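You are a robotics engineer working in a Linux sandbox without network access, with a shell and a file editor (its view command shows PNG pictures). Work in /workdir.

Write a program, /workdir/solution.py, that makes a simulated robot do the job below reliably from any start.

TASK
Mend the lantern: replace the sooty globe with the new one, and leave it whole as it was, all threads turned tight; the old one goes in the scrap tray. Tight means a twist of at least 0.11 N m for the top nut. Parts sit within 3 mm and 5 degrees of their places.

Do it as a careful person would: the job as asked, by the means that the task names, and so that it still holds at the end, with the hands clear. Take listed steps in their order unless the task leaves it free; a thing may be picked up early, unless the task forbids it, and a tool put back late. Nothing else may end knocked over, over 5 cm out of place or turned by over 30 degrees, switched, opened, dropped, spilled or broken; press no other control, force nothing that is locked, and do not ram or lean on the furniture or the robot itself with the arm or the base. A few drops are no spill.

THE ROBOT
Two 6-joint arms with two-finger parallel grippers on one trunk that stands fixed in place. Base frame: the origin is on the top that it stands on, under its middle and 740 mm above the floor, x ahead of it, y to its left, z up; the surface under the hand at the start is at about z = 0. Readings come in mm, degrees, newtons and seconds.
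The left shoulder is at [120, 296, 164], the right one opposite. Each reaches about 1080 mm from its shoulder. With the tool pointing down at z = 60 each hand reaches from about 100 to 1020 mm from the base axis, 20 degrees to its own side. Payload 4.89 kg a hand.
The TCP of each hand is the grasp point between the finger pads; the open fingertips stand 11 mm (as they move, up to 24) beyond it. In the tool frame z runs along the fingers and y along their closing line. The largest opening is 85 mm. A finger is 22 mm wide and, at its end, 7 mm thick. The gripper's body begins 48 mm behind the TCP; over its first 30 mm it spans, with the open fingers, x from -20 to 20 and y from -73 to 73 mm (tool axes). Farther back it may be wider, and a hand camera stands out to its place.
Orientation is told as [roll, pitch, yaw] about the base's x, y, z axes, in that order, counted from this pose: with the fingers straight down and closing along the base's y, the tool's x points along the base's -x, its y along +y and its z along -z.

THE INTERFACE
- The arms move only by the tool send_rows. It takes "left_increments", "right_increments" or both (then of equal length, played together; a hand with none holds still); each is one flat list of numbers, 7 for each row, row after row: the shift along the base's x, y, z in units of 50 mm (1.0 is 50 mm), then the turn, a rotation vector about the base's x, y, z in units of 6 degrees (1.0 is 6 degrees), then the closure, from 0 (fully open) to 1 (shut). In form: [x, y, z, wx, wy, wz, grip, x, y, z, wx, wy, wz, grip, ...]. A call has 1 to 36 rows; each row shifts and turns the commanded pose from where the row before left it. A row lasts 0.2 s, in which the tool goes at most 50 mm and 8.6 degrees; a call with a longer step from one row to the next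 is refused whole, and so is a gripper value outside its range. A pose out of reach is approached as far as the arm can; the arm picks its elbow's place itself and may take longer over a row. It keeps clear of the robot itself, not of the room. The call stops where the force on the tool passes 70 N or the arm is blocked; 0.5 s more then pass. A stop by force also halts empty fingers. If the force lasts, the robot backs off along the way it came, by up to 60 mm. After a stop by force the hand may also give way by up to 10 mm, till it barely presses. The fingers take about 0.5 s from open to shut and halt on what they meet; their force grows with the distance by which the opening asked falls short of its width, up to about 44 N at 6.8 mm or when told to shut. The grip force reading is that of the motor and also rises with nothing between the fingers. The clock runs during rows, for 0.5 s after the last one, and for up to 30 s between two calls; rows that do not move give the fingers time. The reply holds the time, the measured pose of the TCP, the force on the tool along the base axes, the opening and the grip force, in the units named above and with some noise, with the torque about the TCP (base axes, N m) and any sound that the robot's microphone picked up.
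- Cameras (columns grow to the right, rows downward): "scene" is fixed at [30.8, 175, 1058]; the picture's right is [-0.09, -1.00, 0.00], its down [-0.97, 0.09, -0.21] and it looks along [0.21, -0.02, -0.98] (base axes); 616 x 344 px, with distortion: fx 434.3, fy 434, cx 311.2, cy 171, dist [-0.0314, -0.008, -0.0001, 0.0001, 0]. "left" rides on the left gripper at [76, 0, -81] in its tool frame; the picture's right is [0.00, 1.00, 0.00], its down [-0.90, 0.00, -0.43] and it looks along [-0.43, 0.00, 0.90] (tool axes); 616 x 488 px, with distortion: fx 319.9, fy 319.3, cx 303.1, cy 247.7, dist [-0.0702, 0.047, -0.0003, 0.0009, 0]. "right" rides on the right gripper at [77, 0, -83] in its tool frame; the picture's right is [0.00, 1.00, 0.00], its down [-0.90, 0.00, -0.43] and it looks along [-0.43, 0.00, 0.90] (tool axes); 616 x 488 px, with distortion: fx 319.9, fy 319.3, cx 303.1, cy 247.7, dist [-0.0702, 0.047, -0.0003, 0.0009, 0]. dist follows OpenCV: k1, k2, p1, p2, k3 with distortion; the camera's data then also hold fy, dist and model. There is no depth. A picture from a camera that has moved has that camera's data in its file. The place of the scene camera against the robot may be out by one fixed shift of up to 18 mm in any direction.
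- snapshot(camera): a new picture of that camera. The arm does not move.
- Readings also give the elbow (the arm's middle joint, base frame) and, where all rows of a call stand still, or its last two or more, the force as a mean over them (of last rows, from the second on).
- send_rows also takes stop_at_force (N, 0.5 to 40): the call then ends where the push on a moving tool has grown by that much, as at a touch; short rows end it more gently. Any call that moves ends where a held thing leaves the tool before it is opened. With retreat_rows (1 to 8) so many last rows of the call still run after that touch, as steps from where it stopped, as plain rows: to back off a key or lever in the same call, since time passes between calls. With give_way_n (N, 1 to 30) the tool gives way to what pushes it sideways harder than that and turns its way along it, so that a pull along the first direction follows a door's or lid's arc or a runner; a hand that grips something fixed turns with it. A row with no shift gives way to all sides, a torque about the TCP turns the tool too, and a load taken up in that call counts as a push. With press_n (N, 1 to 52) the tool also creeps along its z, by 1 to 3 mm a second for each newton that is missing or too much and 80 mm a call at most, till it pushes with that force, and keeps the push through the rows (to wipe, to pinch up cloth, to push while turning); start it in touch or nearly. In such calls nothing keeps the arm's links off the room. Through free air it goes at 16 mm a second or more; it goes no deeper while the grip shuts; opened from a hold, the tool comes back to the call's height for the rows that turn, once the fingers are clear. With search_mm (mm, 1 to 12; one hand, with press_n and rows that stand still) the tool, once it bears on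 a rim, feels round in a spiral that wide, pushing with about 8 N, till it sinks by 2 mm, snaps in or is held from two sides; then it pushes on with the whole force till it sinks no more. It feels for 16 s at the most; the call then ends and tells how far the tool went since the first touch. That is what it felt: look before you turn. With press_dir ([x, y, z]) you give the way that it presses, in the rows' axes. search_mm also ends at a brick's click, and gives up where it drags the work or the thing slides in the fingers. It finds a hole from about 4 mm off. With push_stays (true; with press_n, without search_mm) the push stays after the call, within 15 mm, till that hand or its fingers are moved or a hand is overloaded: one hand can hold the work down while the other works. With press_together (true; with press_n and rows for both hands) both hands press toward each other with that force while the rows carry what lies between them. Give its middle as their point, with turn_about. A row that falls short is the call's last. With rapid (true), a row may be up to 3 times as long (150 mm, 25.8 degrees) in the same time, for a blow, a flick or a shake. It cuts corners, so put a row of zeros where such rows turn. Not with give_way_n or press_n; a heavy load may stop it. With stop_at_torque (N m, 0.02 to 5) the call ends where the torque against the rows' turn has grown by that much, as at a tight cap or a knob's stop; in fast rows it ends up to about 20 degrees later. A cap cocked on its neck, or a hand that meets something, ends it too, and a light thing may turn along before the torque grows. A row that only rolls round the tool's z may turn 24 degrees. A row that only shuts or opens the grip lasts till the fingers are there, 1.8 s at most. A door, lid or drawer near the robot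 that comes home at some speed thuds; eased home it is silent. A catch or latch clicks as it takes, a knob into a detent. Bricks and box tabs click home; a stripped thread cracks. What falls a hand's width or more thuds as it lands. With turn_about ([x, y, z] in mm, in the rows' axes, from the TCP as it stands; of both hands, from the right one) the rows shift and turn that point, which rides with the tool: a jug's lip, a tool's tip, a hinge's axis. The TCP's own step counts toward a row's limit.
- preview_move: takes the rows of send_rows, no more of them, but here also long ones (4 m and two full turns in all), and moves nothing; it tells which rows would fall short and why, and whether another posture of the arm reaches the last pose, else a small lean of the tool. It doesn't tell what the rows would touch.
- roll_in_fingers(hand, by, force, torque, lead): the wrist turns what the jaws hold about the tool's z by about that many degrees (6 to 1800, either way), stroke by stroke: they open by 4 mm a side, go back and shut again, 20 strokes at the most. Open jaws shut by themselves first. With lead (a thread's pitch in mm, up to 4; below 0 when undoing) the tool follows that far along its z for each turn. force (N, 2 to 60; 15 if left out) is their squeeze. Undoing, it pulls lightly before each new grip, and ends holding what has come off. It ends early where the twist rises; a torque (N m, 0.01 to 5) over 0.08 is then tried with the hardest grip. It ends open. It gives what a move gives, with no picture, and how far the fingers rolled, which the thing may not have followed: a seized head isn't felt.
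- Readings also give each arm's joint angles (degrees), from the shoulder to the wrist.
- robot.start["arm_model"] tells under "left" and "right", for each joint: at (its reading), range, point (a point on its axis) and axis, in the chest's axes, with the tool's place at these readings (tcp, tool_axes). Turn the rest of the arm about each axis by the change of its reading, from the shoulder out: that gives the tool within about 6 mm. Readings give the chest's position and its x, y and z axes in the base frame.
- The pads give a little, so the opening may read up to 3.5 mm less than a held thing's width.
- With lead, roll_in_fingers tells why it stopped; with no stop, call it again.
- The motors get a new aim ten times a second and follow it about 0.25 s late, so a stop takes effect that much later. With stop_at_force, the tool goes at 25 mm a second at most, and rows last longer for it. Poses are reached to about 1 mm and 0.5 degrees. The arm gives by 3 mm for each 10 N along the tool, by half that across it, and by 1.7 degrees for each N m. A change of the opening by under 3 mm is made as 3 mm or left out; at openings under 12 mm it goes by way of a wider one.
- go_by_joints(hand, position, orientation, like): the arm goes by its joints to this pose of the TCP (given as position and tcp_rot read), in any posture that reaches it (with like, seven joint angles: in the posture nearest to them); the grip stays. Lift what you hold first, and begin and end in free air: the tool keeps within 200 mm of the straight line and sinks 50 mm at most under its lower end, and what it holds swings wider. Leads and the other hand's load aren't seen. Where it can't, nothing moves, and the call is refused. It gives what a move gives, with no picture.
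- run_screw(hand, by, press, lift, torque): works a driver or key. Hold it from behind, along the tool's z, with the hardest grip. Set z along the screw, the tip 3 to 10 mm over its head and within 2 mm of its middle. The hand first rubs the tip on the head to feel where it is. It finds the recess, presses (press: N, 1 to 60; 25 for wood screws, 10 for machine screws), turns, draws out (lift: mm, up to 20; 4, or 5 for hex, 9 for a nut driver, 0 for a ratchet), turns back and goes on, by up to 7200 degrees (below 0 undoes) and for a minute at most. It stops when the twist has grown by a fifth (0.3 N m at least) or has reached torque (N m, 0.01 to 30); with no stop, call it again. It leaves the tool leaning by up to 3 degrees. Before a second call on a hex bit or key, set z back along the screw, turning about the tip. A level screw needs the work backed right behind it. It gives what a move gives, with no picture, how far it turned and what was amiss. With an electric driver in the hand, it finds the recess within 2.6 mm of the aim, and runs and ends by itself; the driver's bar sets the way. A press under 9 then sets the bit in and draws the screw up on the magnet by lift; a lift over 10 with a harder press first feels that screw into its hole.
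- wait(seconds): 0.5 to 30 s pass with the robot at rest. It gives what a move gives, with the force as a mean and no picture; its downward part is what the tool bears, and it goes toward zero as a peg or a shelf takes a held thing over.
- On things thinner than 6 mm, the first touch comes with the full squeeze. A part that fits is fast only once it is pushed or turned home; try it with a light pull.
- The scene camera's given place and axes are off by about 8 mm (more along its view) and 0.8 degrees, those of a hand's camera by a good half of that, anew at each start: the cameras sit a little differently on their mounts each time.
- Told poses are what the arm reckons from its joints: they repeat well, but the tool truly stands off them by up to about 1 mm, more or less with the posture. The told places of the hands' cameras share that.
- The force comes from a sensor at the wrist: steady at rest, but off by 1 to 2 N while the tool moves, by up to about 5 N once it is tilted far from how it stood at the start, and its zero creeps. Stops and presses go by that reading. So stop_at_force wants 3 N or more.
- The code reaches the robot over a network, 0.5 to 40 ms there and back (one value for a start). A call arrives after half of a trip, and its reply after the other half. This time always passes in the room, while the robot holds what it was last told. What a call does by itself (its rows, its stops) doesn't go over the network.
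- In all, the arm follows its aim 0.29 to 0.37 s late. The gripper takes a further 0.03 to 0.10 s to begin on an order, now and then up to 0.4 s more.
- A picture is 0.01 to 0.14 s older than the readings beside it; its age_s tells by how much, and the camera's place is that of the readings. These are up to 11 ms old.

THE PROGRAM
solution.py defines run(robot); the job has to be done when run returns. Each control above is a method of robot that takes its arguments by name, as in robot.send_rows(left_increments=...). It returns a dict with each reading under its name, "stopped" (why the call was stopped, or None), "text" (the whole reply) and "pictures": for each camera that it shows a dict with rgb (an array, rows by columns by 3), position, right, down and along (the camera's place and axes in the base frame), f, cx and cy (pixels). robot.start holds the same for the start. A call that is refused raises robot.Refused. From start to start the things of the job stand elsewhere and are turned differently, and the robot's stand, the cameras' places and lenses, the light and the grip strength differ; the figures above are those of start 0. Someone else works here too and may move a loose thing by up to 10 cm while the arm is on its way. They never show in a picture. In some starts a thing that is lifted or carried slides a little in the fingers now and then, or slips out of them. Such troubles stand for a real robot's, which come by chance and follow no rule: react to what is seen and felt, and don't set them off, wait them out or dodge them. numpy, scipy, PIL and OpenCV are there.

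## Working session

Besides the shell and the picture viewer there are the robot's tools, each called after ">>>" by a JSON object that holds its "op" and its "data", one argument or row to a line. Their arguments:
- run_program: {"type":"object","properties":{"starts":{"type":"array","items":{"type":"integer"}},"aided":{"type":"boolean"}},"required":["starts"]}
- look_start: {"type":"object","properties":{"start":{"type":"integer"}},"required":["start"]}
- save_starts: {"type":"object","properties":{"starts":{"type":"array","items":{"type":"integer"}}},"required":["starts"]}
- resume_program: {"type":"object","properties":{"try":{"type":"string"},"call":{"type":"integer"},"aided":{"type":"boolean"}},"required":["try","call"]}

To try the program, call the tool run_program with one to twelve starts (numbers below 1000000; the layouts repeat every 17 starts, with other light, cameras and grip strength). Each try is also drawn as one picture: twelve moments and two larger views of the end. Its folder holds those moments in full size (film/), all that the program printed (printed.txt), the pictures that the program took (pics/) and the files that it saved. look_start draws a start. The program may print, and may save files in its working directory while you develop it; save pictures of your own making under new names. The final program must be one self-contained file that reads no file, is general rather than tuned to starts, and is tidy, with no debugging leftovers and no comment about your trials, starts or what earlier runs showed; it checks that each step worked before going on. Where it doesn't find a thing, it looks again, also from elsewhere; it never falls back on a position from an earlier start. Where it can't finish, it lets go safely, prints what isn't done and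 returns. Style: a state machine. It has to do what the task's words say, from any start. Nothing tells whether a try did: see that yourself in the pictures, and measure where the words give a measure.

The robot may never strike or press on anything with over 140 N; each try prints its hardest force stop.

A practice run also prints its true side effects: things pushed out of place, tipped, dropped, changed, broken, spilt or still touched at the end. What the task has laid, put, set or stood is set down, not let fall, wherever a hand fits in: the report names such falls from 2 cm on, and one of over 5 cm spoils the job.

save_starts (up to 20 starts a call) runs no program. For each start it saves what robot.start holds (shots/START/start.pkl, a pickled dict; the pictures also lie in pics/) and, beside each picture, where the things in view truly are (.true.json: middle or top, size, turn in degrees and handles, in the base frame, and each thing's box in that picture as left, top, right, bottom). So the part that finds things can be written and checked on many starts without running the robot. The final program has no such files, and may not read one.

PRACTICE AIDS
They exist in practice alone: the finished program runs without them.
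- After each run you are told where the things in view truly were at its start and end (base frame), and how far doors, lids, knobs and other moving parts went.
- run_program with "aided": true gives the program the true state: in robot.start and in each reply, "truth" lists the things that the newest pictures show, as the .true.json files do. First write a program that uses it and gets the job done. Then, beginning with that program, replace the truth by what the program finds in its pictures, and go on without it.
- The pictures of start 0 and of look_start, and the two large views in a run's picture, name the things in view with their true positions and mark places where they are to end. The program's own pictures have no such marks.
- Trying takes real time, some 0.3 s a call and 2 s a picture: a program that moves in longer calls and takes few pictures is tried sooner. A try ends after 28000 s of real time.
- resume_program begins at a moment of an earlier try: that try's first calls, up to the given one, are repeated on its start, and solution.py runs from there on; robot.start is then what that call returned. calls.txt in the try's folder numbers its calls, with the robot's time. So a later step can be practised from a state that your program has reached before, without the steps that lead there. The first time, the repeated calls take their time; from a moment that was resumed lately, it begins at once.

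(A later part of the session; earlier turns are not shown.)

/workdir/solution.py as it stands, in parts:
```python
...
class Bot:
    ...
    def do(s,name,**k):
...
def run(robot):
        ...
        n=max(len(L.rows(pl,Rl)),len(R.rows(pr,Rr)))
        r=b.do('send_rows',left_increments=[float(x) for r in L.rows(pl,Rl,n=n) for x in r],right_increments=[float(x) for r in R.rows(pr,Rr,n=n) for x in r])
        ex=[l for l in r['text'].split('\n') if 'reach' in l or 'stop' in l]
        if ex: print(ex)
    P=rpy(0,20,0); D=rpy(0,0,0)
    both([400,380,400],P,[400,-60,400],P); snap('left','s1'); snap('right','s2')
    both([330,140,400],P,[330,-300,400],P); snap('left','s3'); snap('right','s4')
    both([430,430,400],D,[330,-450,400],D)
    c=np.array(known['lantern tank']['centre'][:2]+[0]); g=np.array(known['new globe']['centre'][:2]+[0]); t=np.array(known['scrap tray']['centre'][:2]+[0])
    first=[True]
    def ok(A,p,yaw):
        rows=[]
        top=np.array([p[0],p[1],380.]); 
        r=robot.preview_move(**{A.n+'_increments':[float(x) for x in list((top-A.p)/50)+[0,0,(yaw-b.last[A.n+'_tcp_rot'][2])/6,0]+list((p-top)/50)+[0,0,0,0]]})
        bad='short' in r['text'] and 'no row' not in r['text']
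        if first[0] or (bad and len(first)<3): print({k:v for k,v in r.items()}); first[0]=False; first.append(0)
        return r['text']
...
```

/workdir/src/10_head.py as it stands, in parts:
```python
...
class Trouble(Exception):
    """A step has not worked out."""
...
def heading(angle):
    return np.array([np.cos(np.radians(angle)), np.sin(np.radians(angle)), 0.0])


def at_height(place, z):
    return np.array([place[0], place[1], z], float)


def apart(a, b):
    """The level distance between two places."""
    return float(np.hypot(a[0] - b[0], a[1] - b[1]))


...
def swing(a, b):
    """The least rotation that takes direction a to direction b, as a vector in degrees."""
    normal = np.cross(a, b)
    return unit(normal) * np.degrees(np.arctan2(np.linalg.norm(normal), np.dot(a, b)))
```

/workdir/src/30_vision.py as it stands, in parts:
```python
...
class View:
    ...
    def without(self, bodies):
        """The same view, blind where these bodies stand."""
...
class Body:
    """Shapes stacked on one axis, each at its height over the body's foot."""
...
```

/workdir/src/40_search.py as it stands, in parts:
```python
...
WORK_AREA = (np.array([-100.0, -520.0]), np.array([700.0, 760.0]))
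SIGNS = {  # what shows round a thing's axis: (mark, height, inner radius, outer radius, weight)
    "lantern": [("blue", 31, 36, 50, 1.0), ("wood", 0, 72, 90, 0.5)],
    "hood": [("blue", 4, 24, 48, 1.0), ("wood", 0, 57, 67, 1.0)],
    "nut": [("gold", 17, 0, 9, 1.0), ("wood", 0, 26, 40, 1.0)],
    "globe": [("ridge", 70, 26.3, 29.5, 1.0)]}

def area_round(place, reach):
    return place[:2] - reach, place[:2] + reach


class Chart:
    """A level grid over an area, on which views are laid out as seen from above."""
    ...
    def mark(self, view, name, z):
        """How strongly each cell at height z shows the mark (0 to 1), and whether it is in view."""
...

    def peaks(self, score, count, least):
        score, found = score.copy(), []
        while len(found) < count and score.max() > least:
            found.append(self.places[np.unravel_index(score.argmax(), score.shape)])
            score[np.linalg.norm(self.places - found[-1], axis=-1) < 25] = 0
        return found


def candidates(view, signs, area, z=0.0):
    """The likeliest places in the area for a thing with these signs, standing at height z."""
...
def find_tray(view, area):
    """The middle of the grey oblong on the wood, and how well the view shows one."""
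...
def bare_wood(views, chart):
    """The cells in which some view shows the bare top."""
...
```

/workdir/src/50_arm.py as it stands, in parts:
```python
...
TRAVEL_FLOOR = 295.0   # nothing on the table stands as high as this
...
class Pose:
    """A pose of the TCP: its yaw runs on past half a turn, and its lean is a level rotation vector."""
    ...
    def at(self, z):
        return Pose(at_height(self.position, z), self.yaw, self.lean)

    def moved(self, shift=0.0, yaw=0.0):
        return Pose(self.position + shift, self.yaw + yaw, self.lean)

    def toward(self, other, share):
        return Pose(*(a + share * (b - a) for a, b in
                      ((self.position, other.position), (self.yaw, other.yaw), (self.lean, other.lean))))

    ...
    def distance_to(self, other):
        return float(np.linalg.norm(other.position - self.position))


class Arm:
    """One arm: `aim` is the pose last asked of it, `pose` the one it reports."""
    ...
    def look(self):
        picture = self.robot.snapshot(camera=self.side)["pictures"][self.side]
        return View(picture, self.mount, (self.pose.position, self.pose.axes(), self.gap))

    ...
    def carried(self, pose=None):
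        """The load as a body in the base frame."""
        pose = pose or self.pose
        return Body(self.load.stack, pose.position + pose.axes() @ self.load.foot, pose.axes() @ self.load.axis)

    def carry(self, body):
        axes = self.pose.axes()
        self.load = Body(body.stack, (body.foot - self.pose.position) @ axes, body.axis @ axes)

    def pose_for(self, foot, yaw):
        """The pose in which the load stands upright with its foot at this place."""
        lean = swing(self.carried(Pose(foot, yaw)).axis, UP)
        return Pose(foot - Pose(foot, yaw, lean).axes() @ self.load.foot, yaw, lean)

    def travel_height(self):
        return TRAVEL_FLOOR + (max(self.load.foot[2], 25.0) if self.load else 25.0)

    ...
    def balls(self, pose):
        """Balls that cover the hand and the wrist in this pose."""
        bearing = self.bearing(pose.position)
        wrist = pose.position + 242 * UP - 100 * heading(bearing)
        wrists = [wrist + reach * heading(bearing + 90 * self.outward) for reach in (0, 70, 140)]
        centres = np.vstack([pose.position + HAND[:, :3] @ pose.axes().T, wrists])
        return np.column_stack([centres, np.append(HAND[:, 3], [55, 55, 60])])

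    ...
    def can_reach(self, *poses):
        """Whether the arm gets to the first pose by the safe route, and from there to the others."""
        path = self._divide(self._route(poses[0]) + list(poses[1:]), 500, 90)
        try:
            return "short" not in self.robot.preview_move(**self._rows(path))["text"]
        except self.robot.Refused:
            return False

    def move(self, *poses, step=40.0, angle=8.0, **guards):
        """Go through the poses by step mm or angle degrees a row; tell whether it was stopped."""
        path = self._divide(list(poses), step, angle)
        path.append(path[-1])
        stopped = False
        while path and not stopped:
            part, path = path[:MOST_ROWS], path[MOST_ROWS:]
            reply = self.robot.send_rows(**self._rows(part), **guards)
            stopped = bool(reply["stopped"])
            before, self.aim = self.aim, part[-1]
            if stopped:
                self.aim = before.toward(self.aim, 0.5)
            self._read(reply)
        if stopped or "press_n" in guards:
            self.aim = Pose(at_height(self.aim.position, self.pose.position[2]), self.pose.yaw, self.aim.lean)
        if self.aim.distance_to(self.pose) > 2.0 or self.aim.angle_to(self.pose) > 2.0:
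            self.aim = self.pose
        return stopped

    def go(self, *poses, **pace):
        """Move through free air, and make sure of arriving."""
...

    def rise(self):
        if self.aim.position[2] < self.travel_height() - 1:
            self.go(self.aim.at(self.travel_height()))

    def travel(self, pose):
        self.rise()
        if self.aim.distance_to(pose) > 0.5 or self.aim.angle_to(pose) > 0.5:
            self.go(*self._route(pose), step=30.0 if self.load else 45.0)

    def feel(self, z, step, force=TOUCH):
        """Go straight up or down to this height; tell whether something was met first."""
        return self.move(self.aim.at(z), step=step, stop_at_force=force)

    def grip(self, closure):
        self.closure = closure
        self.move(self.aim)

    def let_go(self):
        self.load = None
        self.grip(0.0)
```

```bash
cd /workdir && python - <<'EOF'
p='src/50_arm.py'; s=open(p).read()
s=s.replace('''            before, self.aim = self.aim, part[-1]
            if stopped:
                self.aim = before.toward(self.aim, 0.5)
''','''            self.aim = part[-1]
''')
open(p,'w').write(s)
EOF
cat > src/60_bench.py <<'EOF'
# ---------------------------------------------------------------------------------------------
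# What stands where

class Where(Enum):
    TABLE = auto()
    LANTERN = auto()
    TRAY = auto()
    HAND = auto()
    LOST = auto()


@dataclass(eq=False)
class Thing:
    name: str
    shape: Shape
    signs: list
    where: Where
    seat: float = 0.0      # height of its foot on the lantern
    grip: float = 0.0      # height of the TCP over its foot when it is held
    width: float = 0.0     # opening at which it is held
    closure: float = 0.0
    place: np.ndarray = None


SURE, LIKELY = 0.6, 0.35   # shares of an outline that lie on edges of the picture
TALLEST = 270.0
MAST = np.array(           # upright columns (x, y, radius, top) that cover the camera mast
    [(0, 0, 50, 45), (-15, 0, 28, 900), (57, 17, 10, 132), (57, -17, 10, 132)]
    + [(x, 0, 27, 132) for x in range(-85, 41, 25)], float)


class Bench:
    """The robot's knowledge of the table."""

    def __init__(self):
        self.tank = Thing("lantern", TANK, SIGNS["lantern"], Where.TABLE)
        self.nut = Thing("top nut", NUT, SIGNS["nut"], Where.LANTERN, 184, 27, 25, 0.77)
        self.hood = Thing("hood", HOOD, SIGNS["hood"], Where.LANTERN, 145, 41, 41, 0.57)
        self.old = Thing("sooty globe", SOOTY_GLOBE, SIGNS["globe"], Where.LANTERN, 84, 73, 56, 0.385)
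        self.new = Thing("new globe", GLOBE, SIGNS["globe"], Where.TABLE, 84, 73, 56, 0.385)
        self.parts = [self.old, self.new, self.hood, self.nut]
        self.tray = None
        self.chart = Chart(WORK_AREA, 5.0)
        self.bare = None
        self.strangers = np.zeros((0, 4))

    def on_table(self):
        return [thing for thing in [self.tank] + self.parts if thing.where is Where.TABLE]

    def standing(self):
        things = self.on_table() + [part for part in self.parts if part.where is Where.TRAY]
        return [thing for thing in things if thing.place is not None]

    def stack(self, thing):
        riders = [part for part in self.parts if part.where is Where.LANTERN and thing is self.tank]
        return [(thing.shape, 0)] + [(part.shape, part.seat) for part in riders]

    def body(self, thing):
        return Body(self.stack(thing), thing.place)

    def bearer(self, part):
        """The thing whose place tells where the part is."""
        return self.tank if part.where is Where.LANTERN else part

    def foot(self, part):
        return self.tank.place + part.seat * UP if part.where is Where.LANTERN else part.place

    def alone(self, thing, view):
        """The view, blind to the other things."""
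        return view.without([self.body(other) for other in self.standing() if other is not thing])

    # Finding things

    def sight(self, thing, view):
        """Find the thing near its last place; tell how far it is from there."""
        view = self.alone(thing, view)
        body = fit(self.body(thing), [view])
        if body.support < SURE:
            places = candidates(view, thing.signs, area_round(thing.place, 200), thing.place[2])
            bodies = [body] + [fit(Body(body.stack, place), [view]) for place in places]
            body = max(bodies, key=lambda b: b.support)
        if body.support < LIKELY:
            raise Trouble(f"the {thing.name} is not where it was")
        shift, thing.place = apart(body.foot, thing.place), body.foot
        return shift

    def search(self, thing, views):
        """Find the thing anywhere on the table; tell whether that worked."""
        doubt, sightings = np.array([30.0, 30.0, 4.0, 0.0, 0.0]), []
        for view in views:
            view = self.alone(thing, view)
            bodies = [fit(Body(self.stack(thing), place), [view], doubt, (6, 4, 2, 2))
                      for place in candidates(view, thing.signs, WORK_AREA)]
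            sightings += [(at_height(b.foot, 0), b.support) for b in bodies if b.support > LIKELY]
        thing.place = agreed(sightings, SURE)
        return thing.place is not None

    def search_tray(self, views):
        self.tray = agreed([s for s in (find_tray(view, WORK_AREA) for view in views) if s[1] > 0.8], 0.85)
        return self.tray is not None

    def map_table(self, views):
        """Note where the top is bare; whatever else stands ahead of the robot counts as tall."""
        self.bare = bare_wood(views, self.chart)
        places = self.chart.places
        strange = ~self.bare & (places[..., 0] > 170)
        known = [(thing.place, thing.shape.radius + 30) for thing in self.standing()] + [(self.tray, 115)]
        for place, radius in known:
            strange &= np.hypot(*(places[..., :2] - place[:2]).transpose(2, 0, 1)) > radius
        strange = cv2.morphologyEx(strange.astype(np.uint8), cv2.MORPH_OPEN, np.ones((5, 5), np.uint8))
        rim = places[cv2.morphologyEx(strange, cv2.MORPH_GRADIENT, np.ones((2, 2), np.uint8)) > 0][::2]
        self.strangers = np.column_stack([rim[:, :2], np.full((len(rim), 2), (5.0, TALLEST))])

    # Room to work in

    def columns(self, but=None):
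        """Upright columns (x, y, radius, top) that cover all but one thing."""
        columns = [(*self.tray[:2], np.hypot(*TRAY_SIZE[:2]) / 2, TRAY_SIZE[2])]
        for thing in self.standing():
            if thing is not but:
                columns += [(*thing.place[:2], shape.radius, thing.place[2] + z + shape.height)
                            for shape, z in self.stack(thing)]
        return np.vstack([columns, MAST, self.strangers])

    def clearance(self, balls, but=None):
        columns = self.columns(but)
        level = np.linalg.norm(balls[:, None, :2] - columns[:, :2], axis=-1) - columns[:, 2]
        above = balls[:, 2:3] - columns[:, 3]
        gaps = np.where(above > 0, np.hypot(np.maximum(level, 0), above), level)
        return float((gaps - balls[:, 3:]).min())

    def free_spots(self, part, arms):
        """Bare places with room round them, the best first."""
        places = self.chart.places
        room = cv2.distanceTransform(np.pad(self.bare, 1).astype(np.uint8), cv2.DIST_L2, 5)[1:-1, 1:-1]
        room *= self.chart.cell
        for x, y, radius, top in self.columns():
            if top != TALLEST:
                room = np.minimum(room, np.linalg.norm(places - [x, y, 0], axis=-1) - radius - 0.1 * min(top, 300))
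        score = np.minimum(room, 110) - 0.1 * np.linalg.norm(places - self.tank.place, axis=-1) + 200
        score[room < part.shape.radius + 25] = 0
        for arm in arms:
            reach = np.linalg.norm(places - arm.base, axis=-1)
            score[(reach < 300) | (reach > 640)] = 0
        return self.chart.peaks(score, 12, 0.0, 60)


def agreed(sightings, least):
    """The place on which most of the (place, weight) sightings agree, if they weigh enough."""
    groups = [[s for s in sightings if apart(s[0], place) < 25] for place, _ in sightings]
    best = max(groups, key=lambda group: sum(weight for _, weight in group), default=[])
    if sum(weight for _, weight in best) < least:
        return None
    return np.average([place for place, _ in best], axis=0, weights=[weight for _, weight in best])


EOF
cat > src/70_job.py <<'EOF'
# ---------------------------------------------------------------------------------------------
# The job

class State(Enum):
    SURVEY = auto()
    PLAN = auto()
    UNSCREW = auto()
    TAKE = auto()
    PARK = auto()
    SCRAP = auto()
    SEAT = auto()
    SCREW = auto()
    TIGHTEN = auto()
    INSPECT = auto()
    RECOVER = auto()
    GIVE_UP = auto()
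    DONE = auto()


SURVEYS = [  # rounds of looks: (arm, x, y, backward lean of the tool)
    [(1, 330, -300, 30), (0, 330, 140, 30), (0, 400, 380, 20), (1, 400, -60, 20)],
    [(1, 330, -200, 0), (0, 300, 220, 0), (0, 330, 470, 30), (1, 330, 20, 30)]]
ROD_TOP = TANK.height
PITCH = 1.0
TURNS = 6.0             # about so many take the nut from the rod's end to the hood
FIRM = 0.81             # closure for the hardest grip on the nut
TIGHT = 0.2
MOST_TROUBLES, MOST_STEPS = 8, 120
NUDGES = [reach * heading(angle + 30 * reach) for reach in (1.3, 2.6) for angle in range(0, 360, 60)]


class Job:
    """The state machine.  Each state's method does one step, checks it and names the next state."""

    def __init__(self, robot):
        self.arms = [Arm(robot, "left"), Arm(robot, "right")]
        self.bench = Bench()
        self.arm, self.part = self.arms[0], None
        self.tight = False
        self.troubles = []

    def run(self):
        state = State.SURVEY
        for _ in range(MOST_STEPS):
            try:
                state = getattr(self, state.name.lower())()
            except (Trouble, self.arm.robot.Refused) as trouble:
                print(f"{state.name.lower()}: {trouble}")
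                self.troubles.append(trouble)
                state = State.RECOVER if len(self.troubles) <= MOST_TROUBLES else State.GIVE_UP
            if state is State.DONE:
                return
        self.give_up()

    # States

    def survey(self):
        """Look over the whole table and find everything that stands on it."""
        bench, views = self.bench, []
        for looks in SURVEYS:
            for index, x, y, lean in looks:
                arm = self.use(self.arms[index])
                pose = Pose(np.array([x, y, 400.0]), 0.0, np.array([0.0, lean, 0.0]))
                if arm.can_reach(pose):
                    arm.travel(pose)
                    views.append(arm.look().without([arm.carried()] if arm.load else []))
            for thing in bench.on_table():
                thing.place = None
            missing = [thing.name for thing in bench.on_table() if not bench.search(thing, views)]
            missing += [] if bench.search_tray(views) else ["scrap tray"]
            if not missing:
                bench.map_table(views)
                return State.PLAN
        raise Trouble("not found: " + ", ".join(missing))

    def plan(self):
        """Choose the part to deal with next, and the arm for it."""
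        bench = self.bench
        holder = next((arm for arm in self.arms if arm.load), None)
        if holder is None:
            self.part = self.next_part()
            if self.part is None:
                return State.INSPECT if self.tight else State.TIGHTEN
            self.arm = self.arm_for(self.part)
            screwed = self.part is bench.nut and self.part.where is Where.LANTERN
            return State.UNSCREW if screwed else State.TAKE
        self.arm = self.use(holder)
        goal = self.goal(self.part)
        if goal is None or self.stance(holder, goal) is None:
            return State.PARK
        return {bench.old: State.SCRAP, bench.nut: State.SCREW}.get(self.part, State.SEAT)

    def unscrew(self):
        """Break the nut loose and turn it, stroke by stroke, until it lifts off."""
        arm, nut = self.arm, self.bench.nut
        low, high = self.sweep(arm, self.grip_place(nut))
        self.close_in(arm, nut, low)
        self.clasp(arm, nut, FIRM)
        self.tight, free = False, arm.twist
        arm.move(arm.aim, press_n=12)
        arm.move(arm.aim.moved(yaw=60), angle=4, press_n=12)
        if abs(arm.twist - free) > 0.12:
            raise Trouble("the nut does not come loose")
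        arm.grip(nut.closure)
        turned = 60.0
        while turned < 360 * (TURNS + 3):
            start = arm.aim.yaw
            near_end = turned + high - start > 360 * (TURNS - 0.3)
            stopped = arm.move(arm.aim.moved(yaw=high - start), angle=6 if near_end else 15,
                               press_n=4, stop_at_torque=0.1)
            turned += arm.aim.yaw - start
            if (stopped or near_end) and not self.holds_fast(arm):
                self.lift(arm, nut)
                return State.PLAN
            self.regrip(arm, low, nut.seat + PITCH * min(turned / 360, TURNS))
        raise Trouble("the nut does not come off")

    def take(self):
        arm, part = self.arm, self.part
        self.close_in(arm, part, self.work_yaw(arm, self.grip_place(part), self.bench.bearer(part)))
        self.clasp(arm, part, part.closure)
        self.lift(arm, part)
        return State.PLAN

    def park(self):
        """Stand the part on a bare spot from which it can go on to its place."""
        arm, bench, goal = self.arm, self.bench, self.goal(self.part)
        arms = [arm] if goal is None else self.arms
        for spot in bench.free_spots(self.part, arms):
            yaws = [self.stance(other, spot + self.part.grip * UP, least=15) for other in arms]
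            if None not in yaws:
                yaw = yaws[arms.index(arm)]
                view = self.overlook(self.use(arm), spot, yaw)
                chart = Chart(area_round(spot, self.part.shape.radius + 20), 2.0)
                wood, seen = chart.mark(view, "wood", 0)
                if wood.sum() < 0.97 * seen.sum():
                    raise Trouble("the spot is no longer free")
                self.set_down(arm, spot, yaw, Where.TABLE)
                return State.PLAN
        raise Trouble(f"there is no room for the {self.part.name}")

    def scrap(self):
        """Stand the sooty globe in the middle of the tray."""
        arm, bench = self.arm, self.bench
        for _ in range(4):
            yaw = self.work_yaw(arm, self.goal(self.part))
            if self.sight_tray(self.overlook(arm, bench.tray, yaw)) < 15:
                self.set_down(arm, at_height(bench.tray, TRAY_FLOOR), yaw, Where.TRAY)
                return State.PLAN
        raise Trouble("the tray does not stay put")

    def seat(self):
        """Lower the new globe or the hood over the rod and onto its seat."""
        arm, part = self.arm, self.part
        self.line_up(arm, self.work_yaw(arm, self.goal(part), self.bench.tank))
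        self.slide_down(arm, part.seat)
        self.release(arm, Where.LANTERN)
        arm.go(arm.aim.at(ROD_TOP + 45))
        self.check_seated(arm, part)
        return State.PLAN

    def screw(self):
        """Start the nut on the rod and run it down to the hood."""
        arm, nut = self.arm, self.bench.nut
        low, high = self.sweep(arm, self.goal(nut))
        self.line_up(arm, high)
        if not arm.feel(arm.pose.position[2] - arm.carried().foot[2] + nut.seat, 1.0):
            raise Trouble("the nut does not meet the rod")
        turned = 0.0
        while turned < 360 * (TURNS + 3):
            start = arm.aim.yaw
            near_end = turned + start - low > 360 * (TURNS - 0.7)
            stopped = arm.move(arm.aim.moved(yaw=low - start), angle=6 if near_end else 12,
                               press_n=4, stop_at_torque=0.08)
            if arm.load:
                if not self.holds_fast(arm):
                    raise Trouble("the nut has not caught the thread")
                arm.load, nut.where = None, Where.LANTERN
            turned += start - arm.aim.yaw
            if stopped:
                arm.let_go()
                arm.go(arm.aim.at(ROD_TOP + 45))
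                return State.TIGHTEN
            self.regrip(arm, high, nut.seat + PITCH * max(TURNS - turned / 360, 0))
        raise Trouble("the nut does not come down")

    def tighten(self):
        """Turn the nut on in small steps, bearing down on the lantern, till the twist is enough."""
        nut = self.part = self.bench.nut
        arm = self.arm = self.arm_for(nut)
        low, high = self.sweep(arm, self.grip_place(nut))
        self.close_in(arm, nut, high)
        free = arm.twist
        self.clasp(arm, nut, FIRM)
        arm.move(arm.aim, press_n=12)
        while arm.aim.yaw > low and not self.tight:
            step = 3 if arm.twist - free > 0.06 else 8
            arm.move(arm.aim.moved(yaw=-step), angle=2, press_n=12)
            self.tight = arm.twist - free > TIGHT
        arm.let_go()
        arm.go(arm.aim.at(ROD_TOP + 45))
        if not self.tight:
            raise Trouble("the nut is not tight yet")
        return State.INSPECT

    def inspect(self):
        """See that the lantern is whole and the sooty globe in the tray, and take the hands away."""
        bench = self.bench
        arm = self.arm_for(bench.nut)
        self.watch(arm, bench.tank, self.work_yaw(arm, self.grip_place(bench.nut), bench.tank))
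        arm.go(Pose(at_height(bench.tank.place, ROD_TOP + 55), arm.aim.yaw))
        for part in (bench.hood, bench.nut):
            self.check_seated(arm, part)
        place = at_height(bench.tray, TRAVEL_FLOOR)
        arm = next((arm for arm in self.arms if self.stance(arm, place) is not None), arm)
        view = self.overlook(arm, bench.tray, self.work_yaw(arm, place))
        self.sight_tray(view)
        bench.sight(bench.old, view)
        for arm in self.arms:
            arm.travel(arm.home)
        print("The lantern is mended.")
        return State.DONE

    def recover(self):
        """Free the hands after a step that went wrong, and look at everything afresh."""
        for arm in self.arms:
            if arm.load and not self.has_hold(arm):
                self.part.where, arm.load = Where.LOST, None
            if not arm.load:
                arm.let_go()
            arm.rise()
        return State.SURVEY

    def give_up(self):
        """Stand down whatever is held, take the hands away and say what is left to do."""
        for arm in self.arms:
            try:
                if arm.load:
                    self.arm = arm
                    self.park()
                arm.let_go()
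                arm.travel(arm.home)
            except (Trouble, arm.robot.Refused) as trouble:
                print(f"give_up: {trouble}")
        bench = self.bench
        wanted = {bench.old: Where.TRAY, bench.new: Where.LANTERN, bench.hood: Where.LANTERN, bench.nut: Where.LANTERN}
        undone = [f"the {part.name} is not in its place" for part in wanted if part.where is not wanted[part]]
        undone += [] if self.tight else ["the top nut is not known to be tight"]
        print("Not done: " + "; ".join(undone or ["the last check"]) + ".")
        return State.DONE

    # Planning

    def next_part(self):
        bench = self.bench
        if bench.old.where is not Where.TRAY:
            return next((part for part in (bench.nut, bench.hood) if part.where is Where.LANTERN), bench.old)
        return next((part for part in (bench.new, bench.hood, bench.nut) if part.where is not Where.LANTERN), None)

    def grip_place(self, part):
        return self.bench.foot(part) + part.grip * UP

    def goal(self, part):
        """Where the TCP has to take the part; None for a part that is only to be put aside."""
        bench = self.bench
        if part is bench.old:
            return at_height(bench.tray, TRAY_FLOOR + part.grip)
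        return at_height(bench.tank.place, part.seat + part.grip) if bench.old.where is Where.TRAY else None

    def use(self, arm):
        """Clear the way for this arm."""
        for other in self.arms:
            if other is not arm:
                other.travel(other.home)
        return arm

    def arm_for(self, part):
        """An arm that reaches the part, and if possible its goal too."""
        able, goal = [], self.goal(part)
        for arm in self.arms:
            if self.stance(arm, self.grip_place(part), self.bench.bearer(part)) is not None:
                able.append(arm)
                if goal is None or self.stance(arm, goal, self.bench.tank) is not None:
                    return arm
        if not able:
            raise Trouble(f"the {part.name} is out of reach")
        return self.use(able[0])

    def stance(self, arm, place, but=None, least=-np.inf):
        """The yaw with most room in which the arm gets its TCP to this place; None if there is none."""
        self.use(arm)
        poses = [Pose(place, arm.bearing(place) + offset) for offset in sorted(range(-150, 151, 15), key=abs)]
        rooms = [min(self.bench.clearance(arm.balls(pose), but), 40.0) for pose in poses]
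        for index in np.argsort(-np.array(rooms), kind="stable")[:4]:
            if rooms[index] >= least and arm.can_reach(poses[index]):
                return poses[index].yaw
        return None

    def work_yaw(self, arm, place, but=None):
        yaw = self.stance(arm, place, but)
        if yaw is None:
            raise Trouble(f"the {arm.side} hand cannot get there")
        return yaw

    def sweep(self, arm, place, but=None):
        """The widest range of yaws through which the hand can roll at this place."""
        bearing, offsets = arm.bearing(place), range(-150, 151, 30)
        clear = {offset: self.bench.clearance(arm.balls(Pose(place, bearing + offset)), but or self.bench.tank) > 5
                 for offset in offsets}
        for width in (300, 240, 180, 120):
            for low in sorted(range(-150, 151 - width, 30), key=lambda low: abs(low + width / 2)):
                ends = [Pose(place, bearing + offset) for offset in (low, low + width)]
                if all(clear[offset] for offset in range(low, low + width + 1, 30)) and arm.can_reach(*ends):
                    return ends[0].yaw, ends[1].yaw
        raise Trouble(f"the {arm.side} hand has no room to turn")

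    # Looking

    def overlook(self, arm, place, yaw):
        """A view from straight over the place; what the hand holds is checked and left out."""
        ahead = Pose(at_height(place + 55 * heading(yaw), arm.travel_height()), yaw)
        arm.travel(ahead if arm.can_reach(ahead) else ahead.moved(-55 * heading(yaw)))
        return self.look_past_load(arm)

    def look_past_load(self, arm):
        view = arm.look()
        if not arm.load:
            return view
        body = fit(arm.carried(), [view], np.array([2.0, 2.0, 2.0, 2.0, 2.0]))
        if not self.has_hold(arm):
            raise Trouble(f"the {self.part.name} has left the fingers")
        if body.support > LIKELY:
            arm.carry(body)
        return view.without([arm.carried()])

    def watch(self, arm, thing, yaw):
        """Get over the thing and find it anew."""
        for _ in range(3):
            if self.bench.sight(thing, self.overlook(arm, thing.place, yaw)) < 25:
                return
        raise Trouble(f"the {thing.name} does not stay put")

    def calibrate(self, arm, thing):
        """Learn how the camera truly sits on the hand, from views all round one thing."""
        bench, place = self.bench, at_height(thing.place, ROD_TOP + 55)
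        low, high = self.sweep(arm, place, thing)
        middle, spread = (low + high) / 2, min((high - low) / 2, 120)
        views = [self.overlook(arm, thing.place, middle)]
        arm.go(Pose(place, middle).at(arm.travel_height()))
        for yaw in (middle, middle + spread, middle - spread):
            arm.go(Pose(place, yaw), angle=20 if arm.aim.position[2] < place[2] + 5 else 8)
            views.append(arm.look())
        views = [bench.alone(thing, view) for view in views]
        body = fit(bench.body(thing), views, spans=(16, 12, 8, 5, 3, 2, 2), calibrate=True)
        singles = [fit(body, [view], spans=(3, 2)) for view in views]
        if any(single.support < LIKELY or apart(single.foot, body.foot) > 1.0 for single in singles):
            arm.mount[:] = 0
            raise Trouble(f"the views of the {thing.name} do not agree")
        thing.place, arm.calibrated = body.foot, True

    def sight_tray(self, view):
        place, score = find_tray(view, area_round(self.bench.tray, 260))
        if score < 0.6:
            raise Trouble("the tray is not where it was")
        shift, self.bench.tray = apart(place, self.bench.tray), place
        return shift

    def check_seated(self, arm, part):
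        view = arm.look()
        self.bench.sight(self.bench.tank, view)
        seat = self.bench.foot(part)
        body = fit(Body([(part.shape, 0)], seat), [view], np.array([3.0, 3.0, 3.0, 3.0, 3.0]))
        note("seated", part.name, body.foot - seat, body.lean(), body.support)

    # Handling

    def close_in(self, arm, part, yaw):
        """Bring the open fingers down round the part, looking again at each stage."""
        bench, thing = self.bench, self.bench.bearer(part)
        self.use(arm)
        if not arm.calibrated:
            self.watch(arm, thing, yaw)
            self.calibrate(arm, thing)
        top = max(z + shape.height for shape, z in bench.stack(thing)) + thing.place[2]
        for _ in range(4):
            if arm.aim.position[2] > top + 60 or apart(arm.aim.position, thing.place) > 15:
                self.watch(arm, thing, yaw)
                arm.travel(Pose(at_height(thing.place, top + 30), yaw))
            else:
                arm.go(Pose(at_height(thing.place, top + 30), yaw))
            if bench.sight(thing, arm.look()) > 4:
                continue
            grasp = Pose(self.grip_place(part), yaw)
            arm.go(grasp.at(top + 25))
            if not arm.feel(grasp.position[2], 4.0) and bench.sight(thing, arm.look()) < 2:
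                arm.settle(Pose(self.grip_place(part), yaw))
                return
            arm.go(arm.aim.at(top + 30))
        raise Trouble(f"the fingers do not get round the {part.name}")

    def has_hold(self, arm):
        return arm.squeeze > 5 and abs(arm.gap - self.part.width) < 4

    def clasp(self, arm, part, closure):
        arm.grip(closure)
        if not self.has_hold(arm):
            raise Trouble(f"the fingers have missed the {part.name}")

    def lift(self, arm, part):
        """Draw the part up till it is clear of whatever it stood on."""
        on_lantern = part.where is Where.LANTERN
        foot = arm.pose.position - part.grip * UP
        foot[:2] = self.bench.foot(part)[:2]
        arm.carry(Body([(part.shape, 0)], foot))
        part.where = Where.HAND
        if arm.feel(part.grip + (ROD_TOP + 5 if on_lantern else foot[2] + 12), 4.0, force=4.5):
            raise Trouble(f"the {part.name} does not come free")
        self.look_past_load(arm)
        arm.rise()

    def release(self, arm, where):
        self.part.place, self.part.where = arm.carried().foot, where
        arm.let_go()

    def set_down(self, arm, foot, yaw, where):
        part = self.part
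        arm.travel(arm.pose_for(foot + 30 * UP, yaw))
        self.look_past_load(arm)
        arm.go(arm.pose_for(foot + 10 * UP, yaw), step=10)
        met = arm.feel(arm.aim.position[2] - 20, 1.5)
        if not met or abs(arm.carried().foot[2] - foot[2]) > 8:
            raise Trouble(f"the {part.name} does not find its footing")
        self.release(arm, where)
        part.place[2] = foot[2]
        arm.go(arm.aim.at(foot[2] + part.shape.height + 45))
        self.bench.sight(part, arm.look())

    def line_up(self, arm, yaw):
        """Hold the part upright just over the end of the rod."""
        tank = self.bench.tank
        self.watch(arm, tank, yaw)
        arm.travel(arm.pose_for(at_height(tank.place, ROD_TOP + 12), yaw))
        for _ in range(3):
            shift = self.bench.sight(tank, self.look_past_load(arm))
            if shift > 15:
                break
            arm.settle(arm.pose_for(at_height(tank.place, ROD_TOP + 6), yaw))
            if shift < 1.5:
                return
        raise Trouble("the lantern does not stay put")

    def slide_down(self, arm, seat):
        """Lower the part to its seat, trying a little to each side where it catches."""
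        line = arm.aim
        for nudge in NUDGES:
            over = arm.pose.position[2] - arm.carried().foot[2]
            if self.part is not self.bench.hood and arm.aim.position[2] > over + seat + 20:
                arm.feel(over + seat + 12, 5.0)
            met = arm.feel(over + seat - 6, 1.5)
            note("slide", self.part.name, met, arm.carried().foot[2] - seat, arm.force)
            if not self.has_hold(arm):
                raise Trouble(f"the {self.part.name} has left the fingers")
            if met and arm.carried().foot[2] < seat + 3:
                return
            arm.move(arm.aim.moved(4 * UP))
            arm.move(line.moved(nudge).at(arm.aim.position[2]))
        raise Trouble(f"the {self.part.name} does not go down to its seat")

    def holds_fast(self, arm):
        """Whether the thread holds the nut against a light pull."""
        z = arm.aim.position[2]
        fast = arm.feel(z + 6, 0.5, force=3.0)
        if fast:
            arm.move(arm.aim.at(z))
        return fast

    def regrip(self, arm, yaw, foot):
        """Let the nut go, roll the hand back and take the nut again at this height."""
        nut = self.bench.nut
        arm.grip(0.3)
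        arm.move(Pose(arm.aim.position, yaw), angle=22)
        if self.bench.sight(self.bench.tank, arm.look()) > 8:
            raise Trouble("the lantern has moved")
        arm.settle(Pose(at_height(self.bench.tank.place, foot + nut.grip), yaw))
        self.clasp(arm, nut, nut.closure)


def run(robot):
    Job(robot).run()
EOF
python - <<'EOF'
p='/workdir/src/50_arm.py'; s=open(p).read()
s=s.replace('''    def rise(self):''','''    def settle(self, pose):
        """Make a short move, and take up what is left of the miss."""
        self.move(pose)
        for _ in range(2):
            if self.pose.distance_to(pose) > 0.7:
                self.aim = Pose(self.pose.position, self.aim.yaw, self.aim.lean)
                self.move(pose)

    def rise(self):''')
open(p,'w').write(s)
p='/workdir/src/40_search.py'; s=open(p).read()
s=s.replace("def peaks(self, score, count, least):","def peaks(self, score, count, least, spacing=25):").replace("axis=-1) < 25] = 0","axis=-1) < spacing] = 0")
s=s.replace('''"globe": [("ridge", 70, 26.3, 29.5, 1.0)]}''','''"globe": [("ridge", 70, 26.3, 29.5, 1.0)]}''')
open(p,'w').write(s)
EOF
cat > src/90_dev.py <<'EOF'


# ---- development only ----
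import pickle as _pickle, sys as _sys, time as _time, traceback as _tb
np.set_printoptions(precision=2, suppress=True, linewidth=200)
_LOG, _TXT = [], []
def note(*a):
    _TXT.append("      * " + " ".join(f"{x:.2f}" if isinstance(x, float) else str(x) for x in a))
_print = print
def print(*a):
    note("PRINT", *a); _print(*a)
class _Spy:
    def __init__(s, r):
        s._r, s.start, s.Refused = r, r.start, r.Refused
        _LOG.append(("start", {}, s._slim(r.start)))
    def _slim(s, r):
        r = dict(r); r["pictures"] = {k: {a: b for a, b in p.items() if a != "rgb"} for k, p in (r.get("pictures") or {}).items()}
        return r
    def __getattr__(s, name):
        def call(**k):
            f, who = _sys._getframe(1), []
            while f and f.f_code.co_name != "run":
                if not f.f_code.co_name.startswith("<"): who.append(f.f_code.co_name)
                f = f.f_back
            try: r = getattr(s._r, name)(**k)
            except s.Refused as e:
                _LOG.append((name, k, str(e))); note("REFUSED", name, e); raise
            _LOG.append((name, k, s._slim(r)))
            who = "/".join(who[::-1]); n = len(_LOG) - 1
            h = k.get("camera") or ("left" if "left_increments" in k else "right")
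            if name == "send_rows":
                g = {a: b for a, b in k.items() if "incr" not in a}
                _TXT.append(f"{n} {r['time']} {who} {h[0]} x{len(k[h+'_increments'])//7} {g or ''} {r[h+'_position']} {r[h+'_tcp_rot']} F{r[h+'_force']} T{r[h+'_ft_torque'][2]} g{r[h+'_finger_gap']}/{r[h+'_finger_force']} " + (str(r["stopped"])[:150] if r["stopped"] else "") + " ".join(l for l in r["text"].split("\n") if "sound" in l or "heard" in l))
            elif name == "snapshot":
                _TXT.append(f"{n} {who} SNAP {h} " + " ".join(f"{t['name'].split()[-1] if 'globe' not in t['name'] else t['name'][:3]}{[round(v,1) for v in t['centre']]}y{t['yaw']:.0f}t{t['tilt']}" for t in r.get("truth") or [] if "centre" in t and "leaf" not in t["name"]))
            elif "short" in r["text"]:
                _TXT.append(f"{n} {who} PREVIEW {r['text'][:200]}")
            return r
        return call
_fit = fit
def fit(body, views, *a, **k):
    b = _fit(body, views, *a, **k); who = _sys._getframe(1)
    who = who.f_back.f_code.co_name if who.f_code.co_name.startswith("<") else who.f_code.co_name
    if who != "search" or b.support > 0.3:
        note("fit", who, len(body.stack), int(body.stack[0][0].radius), b.foot, "d", b.foot - body.foot, "lean", swing(UP, b.axis)[:2], "sup", b.support, *(["mount", views[0].mount] if k.get("calibrate") else []))
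    return b
def run(robot):
    t = _time.time()
    try: Job(_Spy(robot)).run()
    except Exception:
        note(_tb.format_exc()); raise
    finally:
        open("log.txt", "w").write("\n".join(_TXT) + "\n"); _pickle.dump(_LOG, open("log.pkl", "wb"))
        _print(len(_LOG), "calls", round(_time.time() - t), "s")
EOF
cat > build.sh <<'EOF'
#!/bin/bash
cd /workdir
if [ "$1" = final ]; then cat src/[1-7]*.py | grep -v '^ *note(' > solution.py; else cat src/[1-9]*.py > solution.py; fi
python -c "import ast;ast.parse(open('solution.py').read())" && wc -l solution.py
EOF
chmod +x build.sh; ./build.sh; python -m pyflakes solution.py 2>&1 | head
```

```text
1340 solution.py
python3.13: No module named pyflakes
```

>>> {"op": "run_program", "data": {
  "starts": [0],
  "aided": true
}}

```text
start 0: the program ran to its end; ended at 340 s after 212 calls; force stops 0; side effects: none; picture: runs/013_start0/film.png
truly, at the start (base frame, mm): lantern tank middle [203.0, 116.0, 97.0], turned -94.0 degrees; new globe middle [294.0, -84.0, 35.0], turned -116.0 degrees; lantern hood middle [203.0, 116.0, 165.0], turned -94.0 degrees; top nut middle [203.0, 116.0, 194.0], turned -94.0 degrees; scrap tray top [280.0, 450.0, 4.0], turned -90.0 degrees; lantern leaflet middle [562.0, 295.0, 133.0], turned -74.0 degrees; scrap tray middle [280.0, 450.0, 13.0], turned -90.0 degrees
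truly, at the end (base frame, mm): lantern tank middle [203.0, 116.0, 97.0], turned -94.0 degrees; new globe middle [294.0, -84.0, 35.0], turned -116.0 degrees; lantern hood middle [203.0, 116.0, 165.0], turned -94.0 degrees; top nut middle [203.0, 116.0, 194.0], turned -94.0 degrees; scrap tray top [280.0, 450.0, 4.0], turned -90.0 degrees; lantern leaflet middle [562.0, 295.0, 133.0], turned -74.0 degrees; scrap tray middle [280.0, 450.0, 13.0], turned -90.0 degrees
unscrew: the lantern is not where it was
unscrew: the lantern is not where it was
unscrew: the lantern is not where it was
unscrew: the lantern is not where it was
unscrew: the lantern is not where it was
unscrew: the lantern is not where it was
unscrew: the lantern is not where it was
unscrew: the lantern is not where it was
unscrew: the lantern is not where it was
Not done: the sooty globe is not in its place; the new globe is not in its place; the top nut is not known to be tight.
213 calls 330 s
```

```bash
cd /workdir && sed -n 1,60p runs/013_start0/log.txt | cut -c1-220; ls runs/013_start0/pics | head -20
```

```text
1 1.7 survey/use/travel/go/move l x5  [370.1, 439.7, 400.2] [0.0, 0.0, 0.0] F[0.1, 0.0, 0.1] T-0.01 g85.1/0.0 
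3 4.8 survey/travel/go/move r x12  [329.6, -299.7, 400.1] [0.2, 29.8, 0.3] F[0.2, 0.1, 0.0] T0.0 g85.1/0.2 
4 survey/look SNAP right tank[203.0, 116.0, 97.0]y-94t0 new[294.0, -84.0, 35.0]y-116t0 hood[203.0, 116.0, 165.0]y-94t0 nut[203.0, 116.0, 194.0]y-94t0 soo[203.0, 116.0, 119.0]y-94t0 tray[280.0, 450.0, 13.0]y-90t0
5 7.0 survey/use/travel/go/move r x7  [369.8, -439.7, 400.2] [-0.2, -0.1, 0.0] F[-0.2, 0.3, -0.1] T0.01 g85.1/0.1 
7 10.1 survey/travel/go/move l x12  [330.0, 139.6, 400.0] [0.1, 29.8, 0.0] F[-0.1, -0.9, 0.2] T-0.13 g85.1/0.0 
8 survey/look SNAP left tank[203.0, 116.0, 97.0]y-94t0 new[294.0, -84.0, 35.0]y-116t0 hood[203.0, 116.0, 165.0]y-94t0 nut[203.0, 116.0, 194.0]y-94t0 soo[203.0, 116.0, 119.0]y-94t0
10 12.6 survey/travel/go/move l x9  [399.7, 380.1, 400.3] [-0.1, 19.9, 0.1] F[-0.3, -0.7, 0.1] T-0.06 g85.1/0.1 
11 survey/look SNAP left tank[203.0, 116.0, 97.0]y-94t0 new[294.0, -84.0, 35.0]y-116t0 hood[203.0, 116.0, 165.0]y-94t0 nut[203.0, 116.0, 194.0]y-94t0 soo[203.0, 116.0, 119.0]y-94t0 tray[280.0, 450.0, 13.0]y-90t0
12 14.5 survey/use/travel/go/move l x6  [370.0, 439.4, 400.2] [0.0, -0.1, 0.1] F[-0.1, -0.1, -0.2] T-0.01 g85.1/0.1 
14 17.8 survey/travel/go/move r x13  [400.1, -59.5, 399.6] [0.1, 20.0, 0.0] F[0.0, -0.7, -0.3] T-0.03 g85.1/0.0 
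15 survey/look SNAP right tank[203.0, 116.0, 97.0]y-94t0 new[294.0, -84.0, 35.0]y-116t0 hood[203.0, 116.0, 165.0]y-94t0 nut[203.0, 116.0, 194.0]y-94t0 soo[203.0, 116.0, 119.0]y-94t0 tray[280.0, 450.0, 13.0]y-90t0
      * fit search 4 58 [198.41 122.11   2.78] d [2.41 4.11 2.78] lean [0. 0.] sup 0.72
      * fit search 4 58 [198.4  122.13   2.76] d [  6.4  -27.87   2.76] lean [0. 0.] sup 0.73
      * fit search 4 58 [200.16 120.84 -18.62] d [-11.84  -3.16 -18.62] lean [0. 0.] sup 0.80
      * fit search 4 58 [200.12 120.84 -18.66] d [ 14.12  -9.16 -18.66] lean [0. 0.] sup 0.80
      * fit search 4 58 [202.54 116.85 -18.22] d [  0.54  -3.15 -18.22] lean [0. 0.] sup 0.74
      * fit search 4 58 [202.49 116.76 -18.4 ] d [-15.51 -23.24 -18.4 ] lean [0. 0.] sup 0.74
      * fit search 4 58 [199.08 118.07  -2.75] d [-6.92 14.07 -2.75] lean [0. 0.] sup 0.78
      * fit search 4 58 [199.17 117.95  -2.39] d [  5.17 -10.05  -2.39] lean [0. 0.] sup 0.79
      * fit search 1 29 [291.79 -80.28  -3.09] d [-0.21  1.72 -3.09] lean [0. 0.] sup 0.99
      * fit search 1 29 [292.1  -77.77 -11.8 ] d [  0.1   -5.77 -11.8 ] lean [0. 0.] sup 0.99
      * fit search 1 29 [293.46 -84.    -3.48] d [-0.54 -0.   -3.48] lean [0. 0.] sup 0.98
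16 25.3 plan/arm_for/stance/use/travel/go/move r x13  [370.1, -439.9, 400.0] [0.0, -0.1, -0.1] F[0.1, 0.7, 0.0] T-0.02 g85.1/0.0 
20 31.4 unscrew/close_in/watch/overlook/travel/go/move l x27  [146.3, 129.7, 320.8] [0.0, -0.3, 168.9] F[-0.1, 0.1, -0.1] T0.0 g85.1/0.0 
21 unscrew/close_in/watch/overlook/look_past_load/look SNAP left tank[203.0, 116.0, 97.0]y-94t0 new[294.0, -84.0, 35.0]y-116t0 hood[203.0, 116.0, 165.0]y-94t0 nut[203.0, 116.0, 194.0]y-94t0 soo[203.0, 116.0, 119.0]y-94t0
      * fit sight 4 58 [196.96 113.49   0.  ] d [-3.08 -5.94  0.  ] lean [0. 0.] sup 0.22
      * fit sight 4 58 [188.42 111.24   0.  ] d [6.38 1.81 0.  ] lean [0. 0.] sup 0.13
      * fit sight 4 58 [188.84 132.85   0.  ] d [-1.21 -0.58  0.  ] lean [0. 0.] sup 0.09
      * fit sight 4 58 [202.83 112.46   0.  ] d [-5.21  1.03  0.  ] lean [0. 0.] sup 0.23
      * PRINT unscrew: the lantern is not where it was
22 32.8 recover/let_go/grip/move l x2  [146.3, 129.7, 320.8] [0.0, -0.3, 168.9] F[0.0, -0.1, -0.3] T0.0 g85.1/0.0 
23 33.9 recover/let_go/grip/move r x2  [370.1, -439.9, 400.0] [0.0, -0.1, -0.1] F[0.3, 0.5, -0.4] T-0.01 g85.1/0.1 
24 40.2 survey/use/travel/go/move l x28  [369.7, 440.1, 401.1] [0.0, -0.3, -0.1] F[0.0, -0.3, -0.2] T0.0 g85.1/0.0 
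26 42.3 survey/travel/go/move r x7  [329.5, -299.9, 400.4] [0.0, 29.9, 0.1] F[0.1, -0.7, -0.4] T-0.05 g85.1/0.0 
27 survey/look SNAP right tank[203.0, 116.0, 97.0]y-94t0 new[294.0, -84.0, 35.0]y-116t0 hood[203.0, 116.0, 165.0]y-94t0 nut[203.0, 116.0, 194.0]y-94t0 soo[203.0, 116.0, 119.0]y-94t0 tray[280.0, 450.0, 13.0]y-90t0
28 44.4 survey/use/travel/go/move r x7  [369.5, -439.5, 400.4] [-0.2, 0.0, -0.1] F[0.0, 0.4, -0.3] T-0.03 g85.1/0.0 
30 47.5 survey/travel/go/move l x12  [330.2, 140.1, 400.8] [0.1, 29.9, -0.2] F[0.0, -0.7, -0.2] T-0.1 g85.1/0.1 
31 survey/look SNAP left tank[203.0, 116.0, 97.0]y-94t0 new[294.0, -84.0, 35.0]y-116t0 hood[203.0, 116.0, 165.0]y-94t0 nut[203.0, 116.0, 194.0]y-94t0 soo[203.0, 116.0, 119.0]y-94t0
33 50.0 survey/travel/go/move l x9  [399.2, 379.6, 401.3] [-0.2, 20.1, 0.0] F[0.1, -1.3, 0.2] T-0.11 g85.1/0.1 
34 survey/look SNAP left tank[203.0, 116.0, 97.0]y-94t0 new[294.0, -84.0, 35.0]y-116t0 hood[203.0, 116.0, 165.0]y-94t0 nut[203.0, 116.0, 194.0]y-94t0 soo[203.0, 116.0, 119.0]y-94t0 tray[280.0, 450.0, 13.0]y-90t0
35 52.0 survey/use/travel/go/move l x6  [369.9, 439.9, 400.7] [0.0, -0.3, 0.0] F[0.2, -0.2, 0.1] T-0.01 g85.1/0.0 
37 55.3 survey/travel/go/move r x13  [400.0, -59.5, 399.6] [-0.1, 20.0, -0.1] F[0.3, -0.2, -0.2] T0.0 g85.1/0.0 
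38 survey/look SNAP right tank[203.0, 116.0, 97.0]y-94t0 new[294.0, -84.0, 35.0]y-116t0 hood[203.0, 116.0, 165.0]y-94t0 nut[203.0, 116.0, 194.0]y-94t0 soo[203.0, 116.0, 119.0]y-94t0 tray[280.0, 450.0, 13.0]y-90t0
      * fit search 4 58 [198.5  121.37   3.73] d [4.5  5.37 3.73] lean [0. 0.] sup 0.74
      * fit search 4 58 [198.47 121.47   3.57] d [  6.47 -28.53   3.57] lean [0. 0.] sup 0.75
      * fit search 4 58 [200.5  120.82 -17.7 ] d [ -9.5   -5.18 -17.7 ] lean [0. 0.] sup 0.80
      * fit search 4 58 [200.53 120.66 -14.24] d [ 10.53  12.66 -14.24] lean [0. 0.] sup 0.81
      * fit search 4 58 [202.94 117.12 -17.74] d [  0.94  -2.88 -17.74] lean [0. 0.] sup 0.70
      * fit search 4 58 [202.83 116.95 -18.1 ] d [-15.17 -23.05 -18.1 ] lean [0. 0.] sup 0.69
      * fit search 4 58 [198.85 118.5   -4.  ] d [-7.15 14.5  -4.  ] lean [0. 0.] sup 0.78
      * fit search 4 58 [198.86 118.5   -4.  ] d [ 4.86 -9.5  -4.  ] lean [0. 0.] sup 0.77
      * fit search 1 29 [291.75 -80.12  -2.99] d [-0.25  1.88 -2.99] lean [0. 0.] sup 0.99
      * fit search 1 29 [ -88.44 -145.77   -0.44] d [-2.44  0.23 -0.44] lean [0. 0.] sup 0.32
      * fit search 1 29 [292.21 -77.88 -11.9 ] d [  0.21  -5.88 -11.9 ] lean [0. 0.] sup 0.99
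      * fit search 1 29 [293.49 -83.8   -3.89] d [-0.51  0.2  -3.89] lean [0. 0.] sup 0.98
39 62.3 plan/arm_for/stance/use/travel/go/move r x13  [369.9, -439.7, 400.0] [-0.1, 0.0, 0.0] F[0.3, 0.6, 0.0] T-0.02 g85.1/0.1 
43 68.5 unscrew/close_in/watch/overlook/travel/go/move l x27  [146.9, 129.2, 321.8] [0.0, 0.1, 168.8] F[0.2, 0.0, -0.3] T0.01 g85.1/0.0 
44 69.5 unscrew/close_in/watch/overlook/travel/go/move l x2  [146.0, 130.5, 319.8] [0.1, -0.4, 168.8] F[0.0, 0.1, 0.1] T0.02 g85.1/0.0 
45 unscrew/close_in/watch/overlook/look_past_load/look SNAP left tank[203.0, 116.0, 97.0]y-94t0 new[294.0, -84.0, 35.0]y-116t0 hood[203.0, 116.0, 165.0]y-94t0 nut[203.0, 116.0, 194.0]y-94t0 soo[203.0, 116.0, 119.0]y-94t0
      * fit sight 4 58 [196.28 114.05   0.  ] d [-3.85 -5.43  0.  ] lean [0. 0.] sup 0.21
000_left.json
000_left.png
000_right.json
000_right.png
000_scene.json
000_scene.png
004_right.json
004_right.png
009_left.json
009_left.png
013_left.json
013_left.png
018_right.json
018_right.png
026_left.json
026_left.png
033_right.json
033_right.png
038_left.json
038_left.png
```

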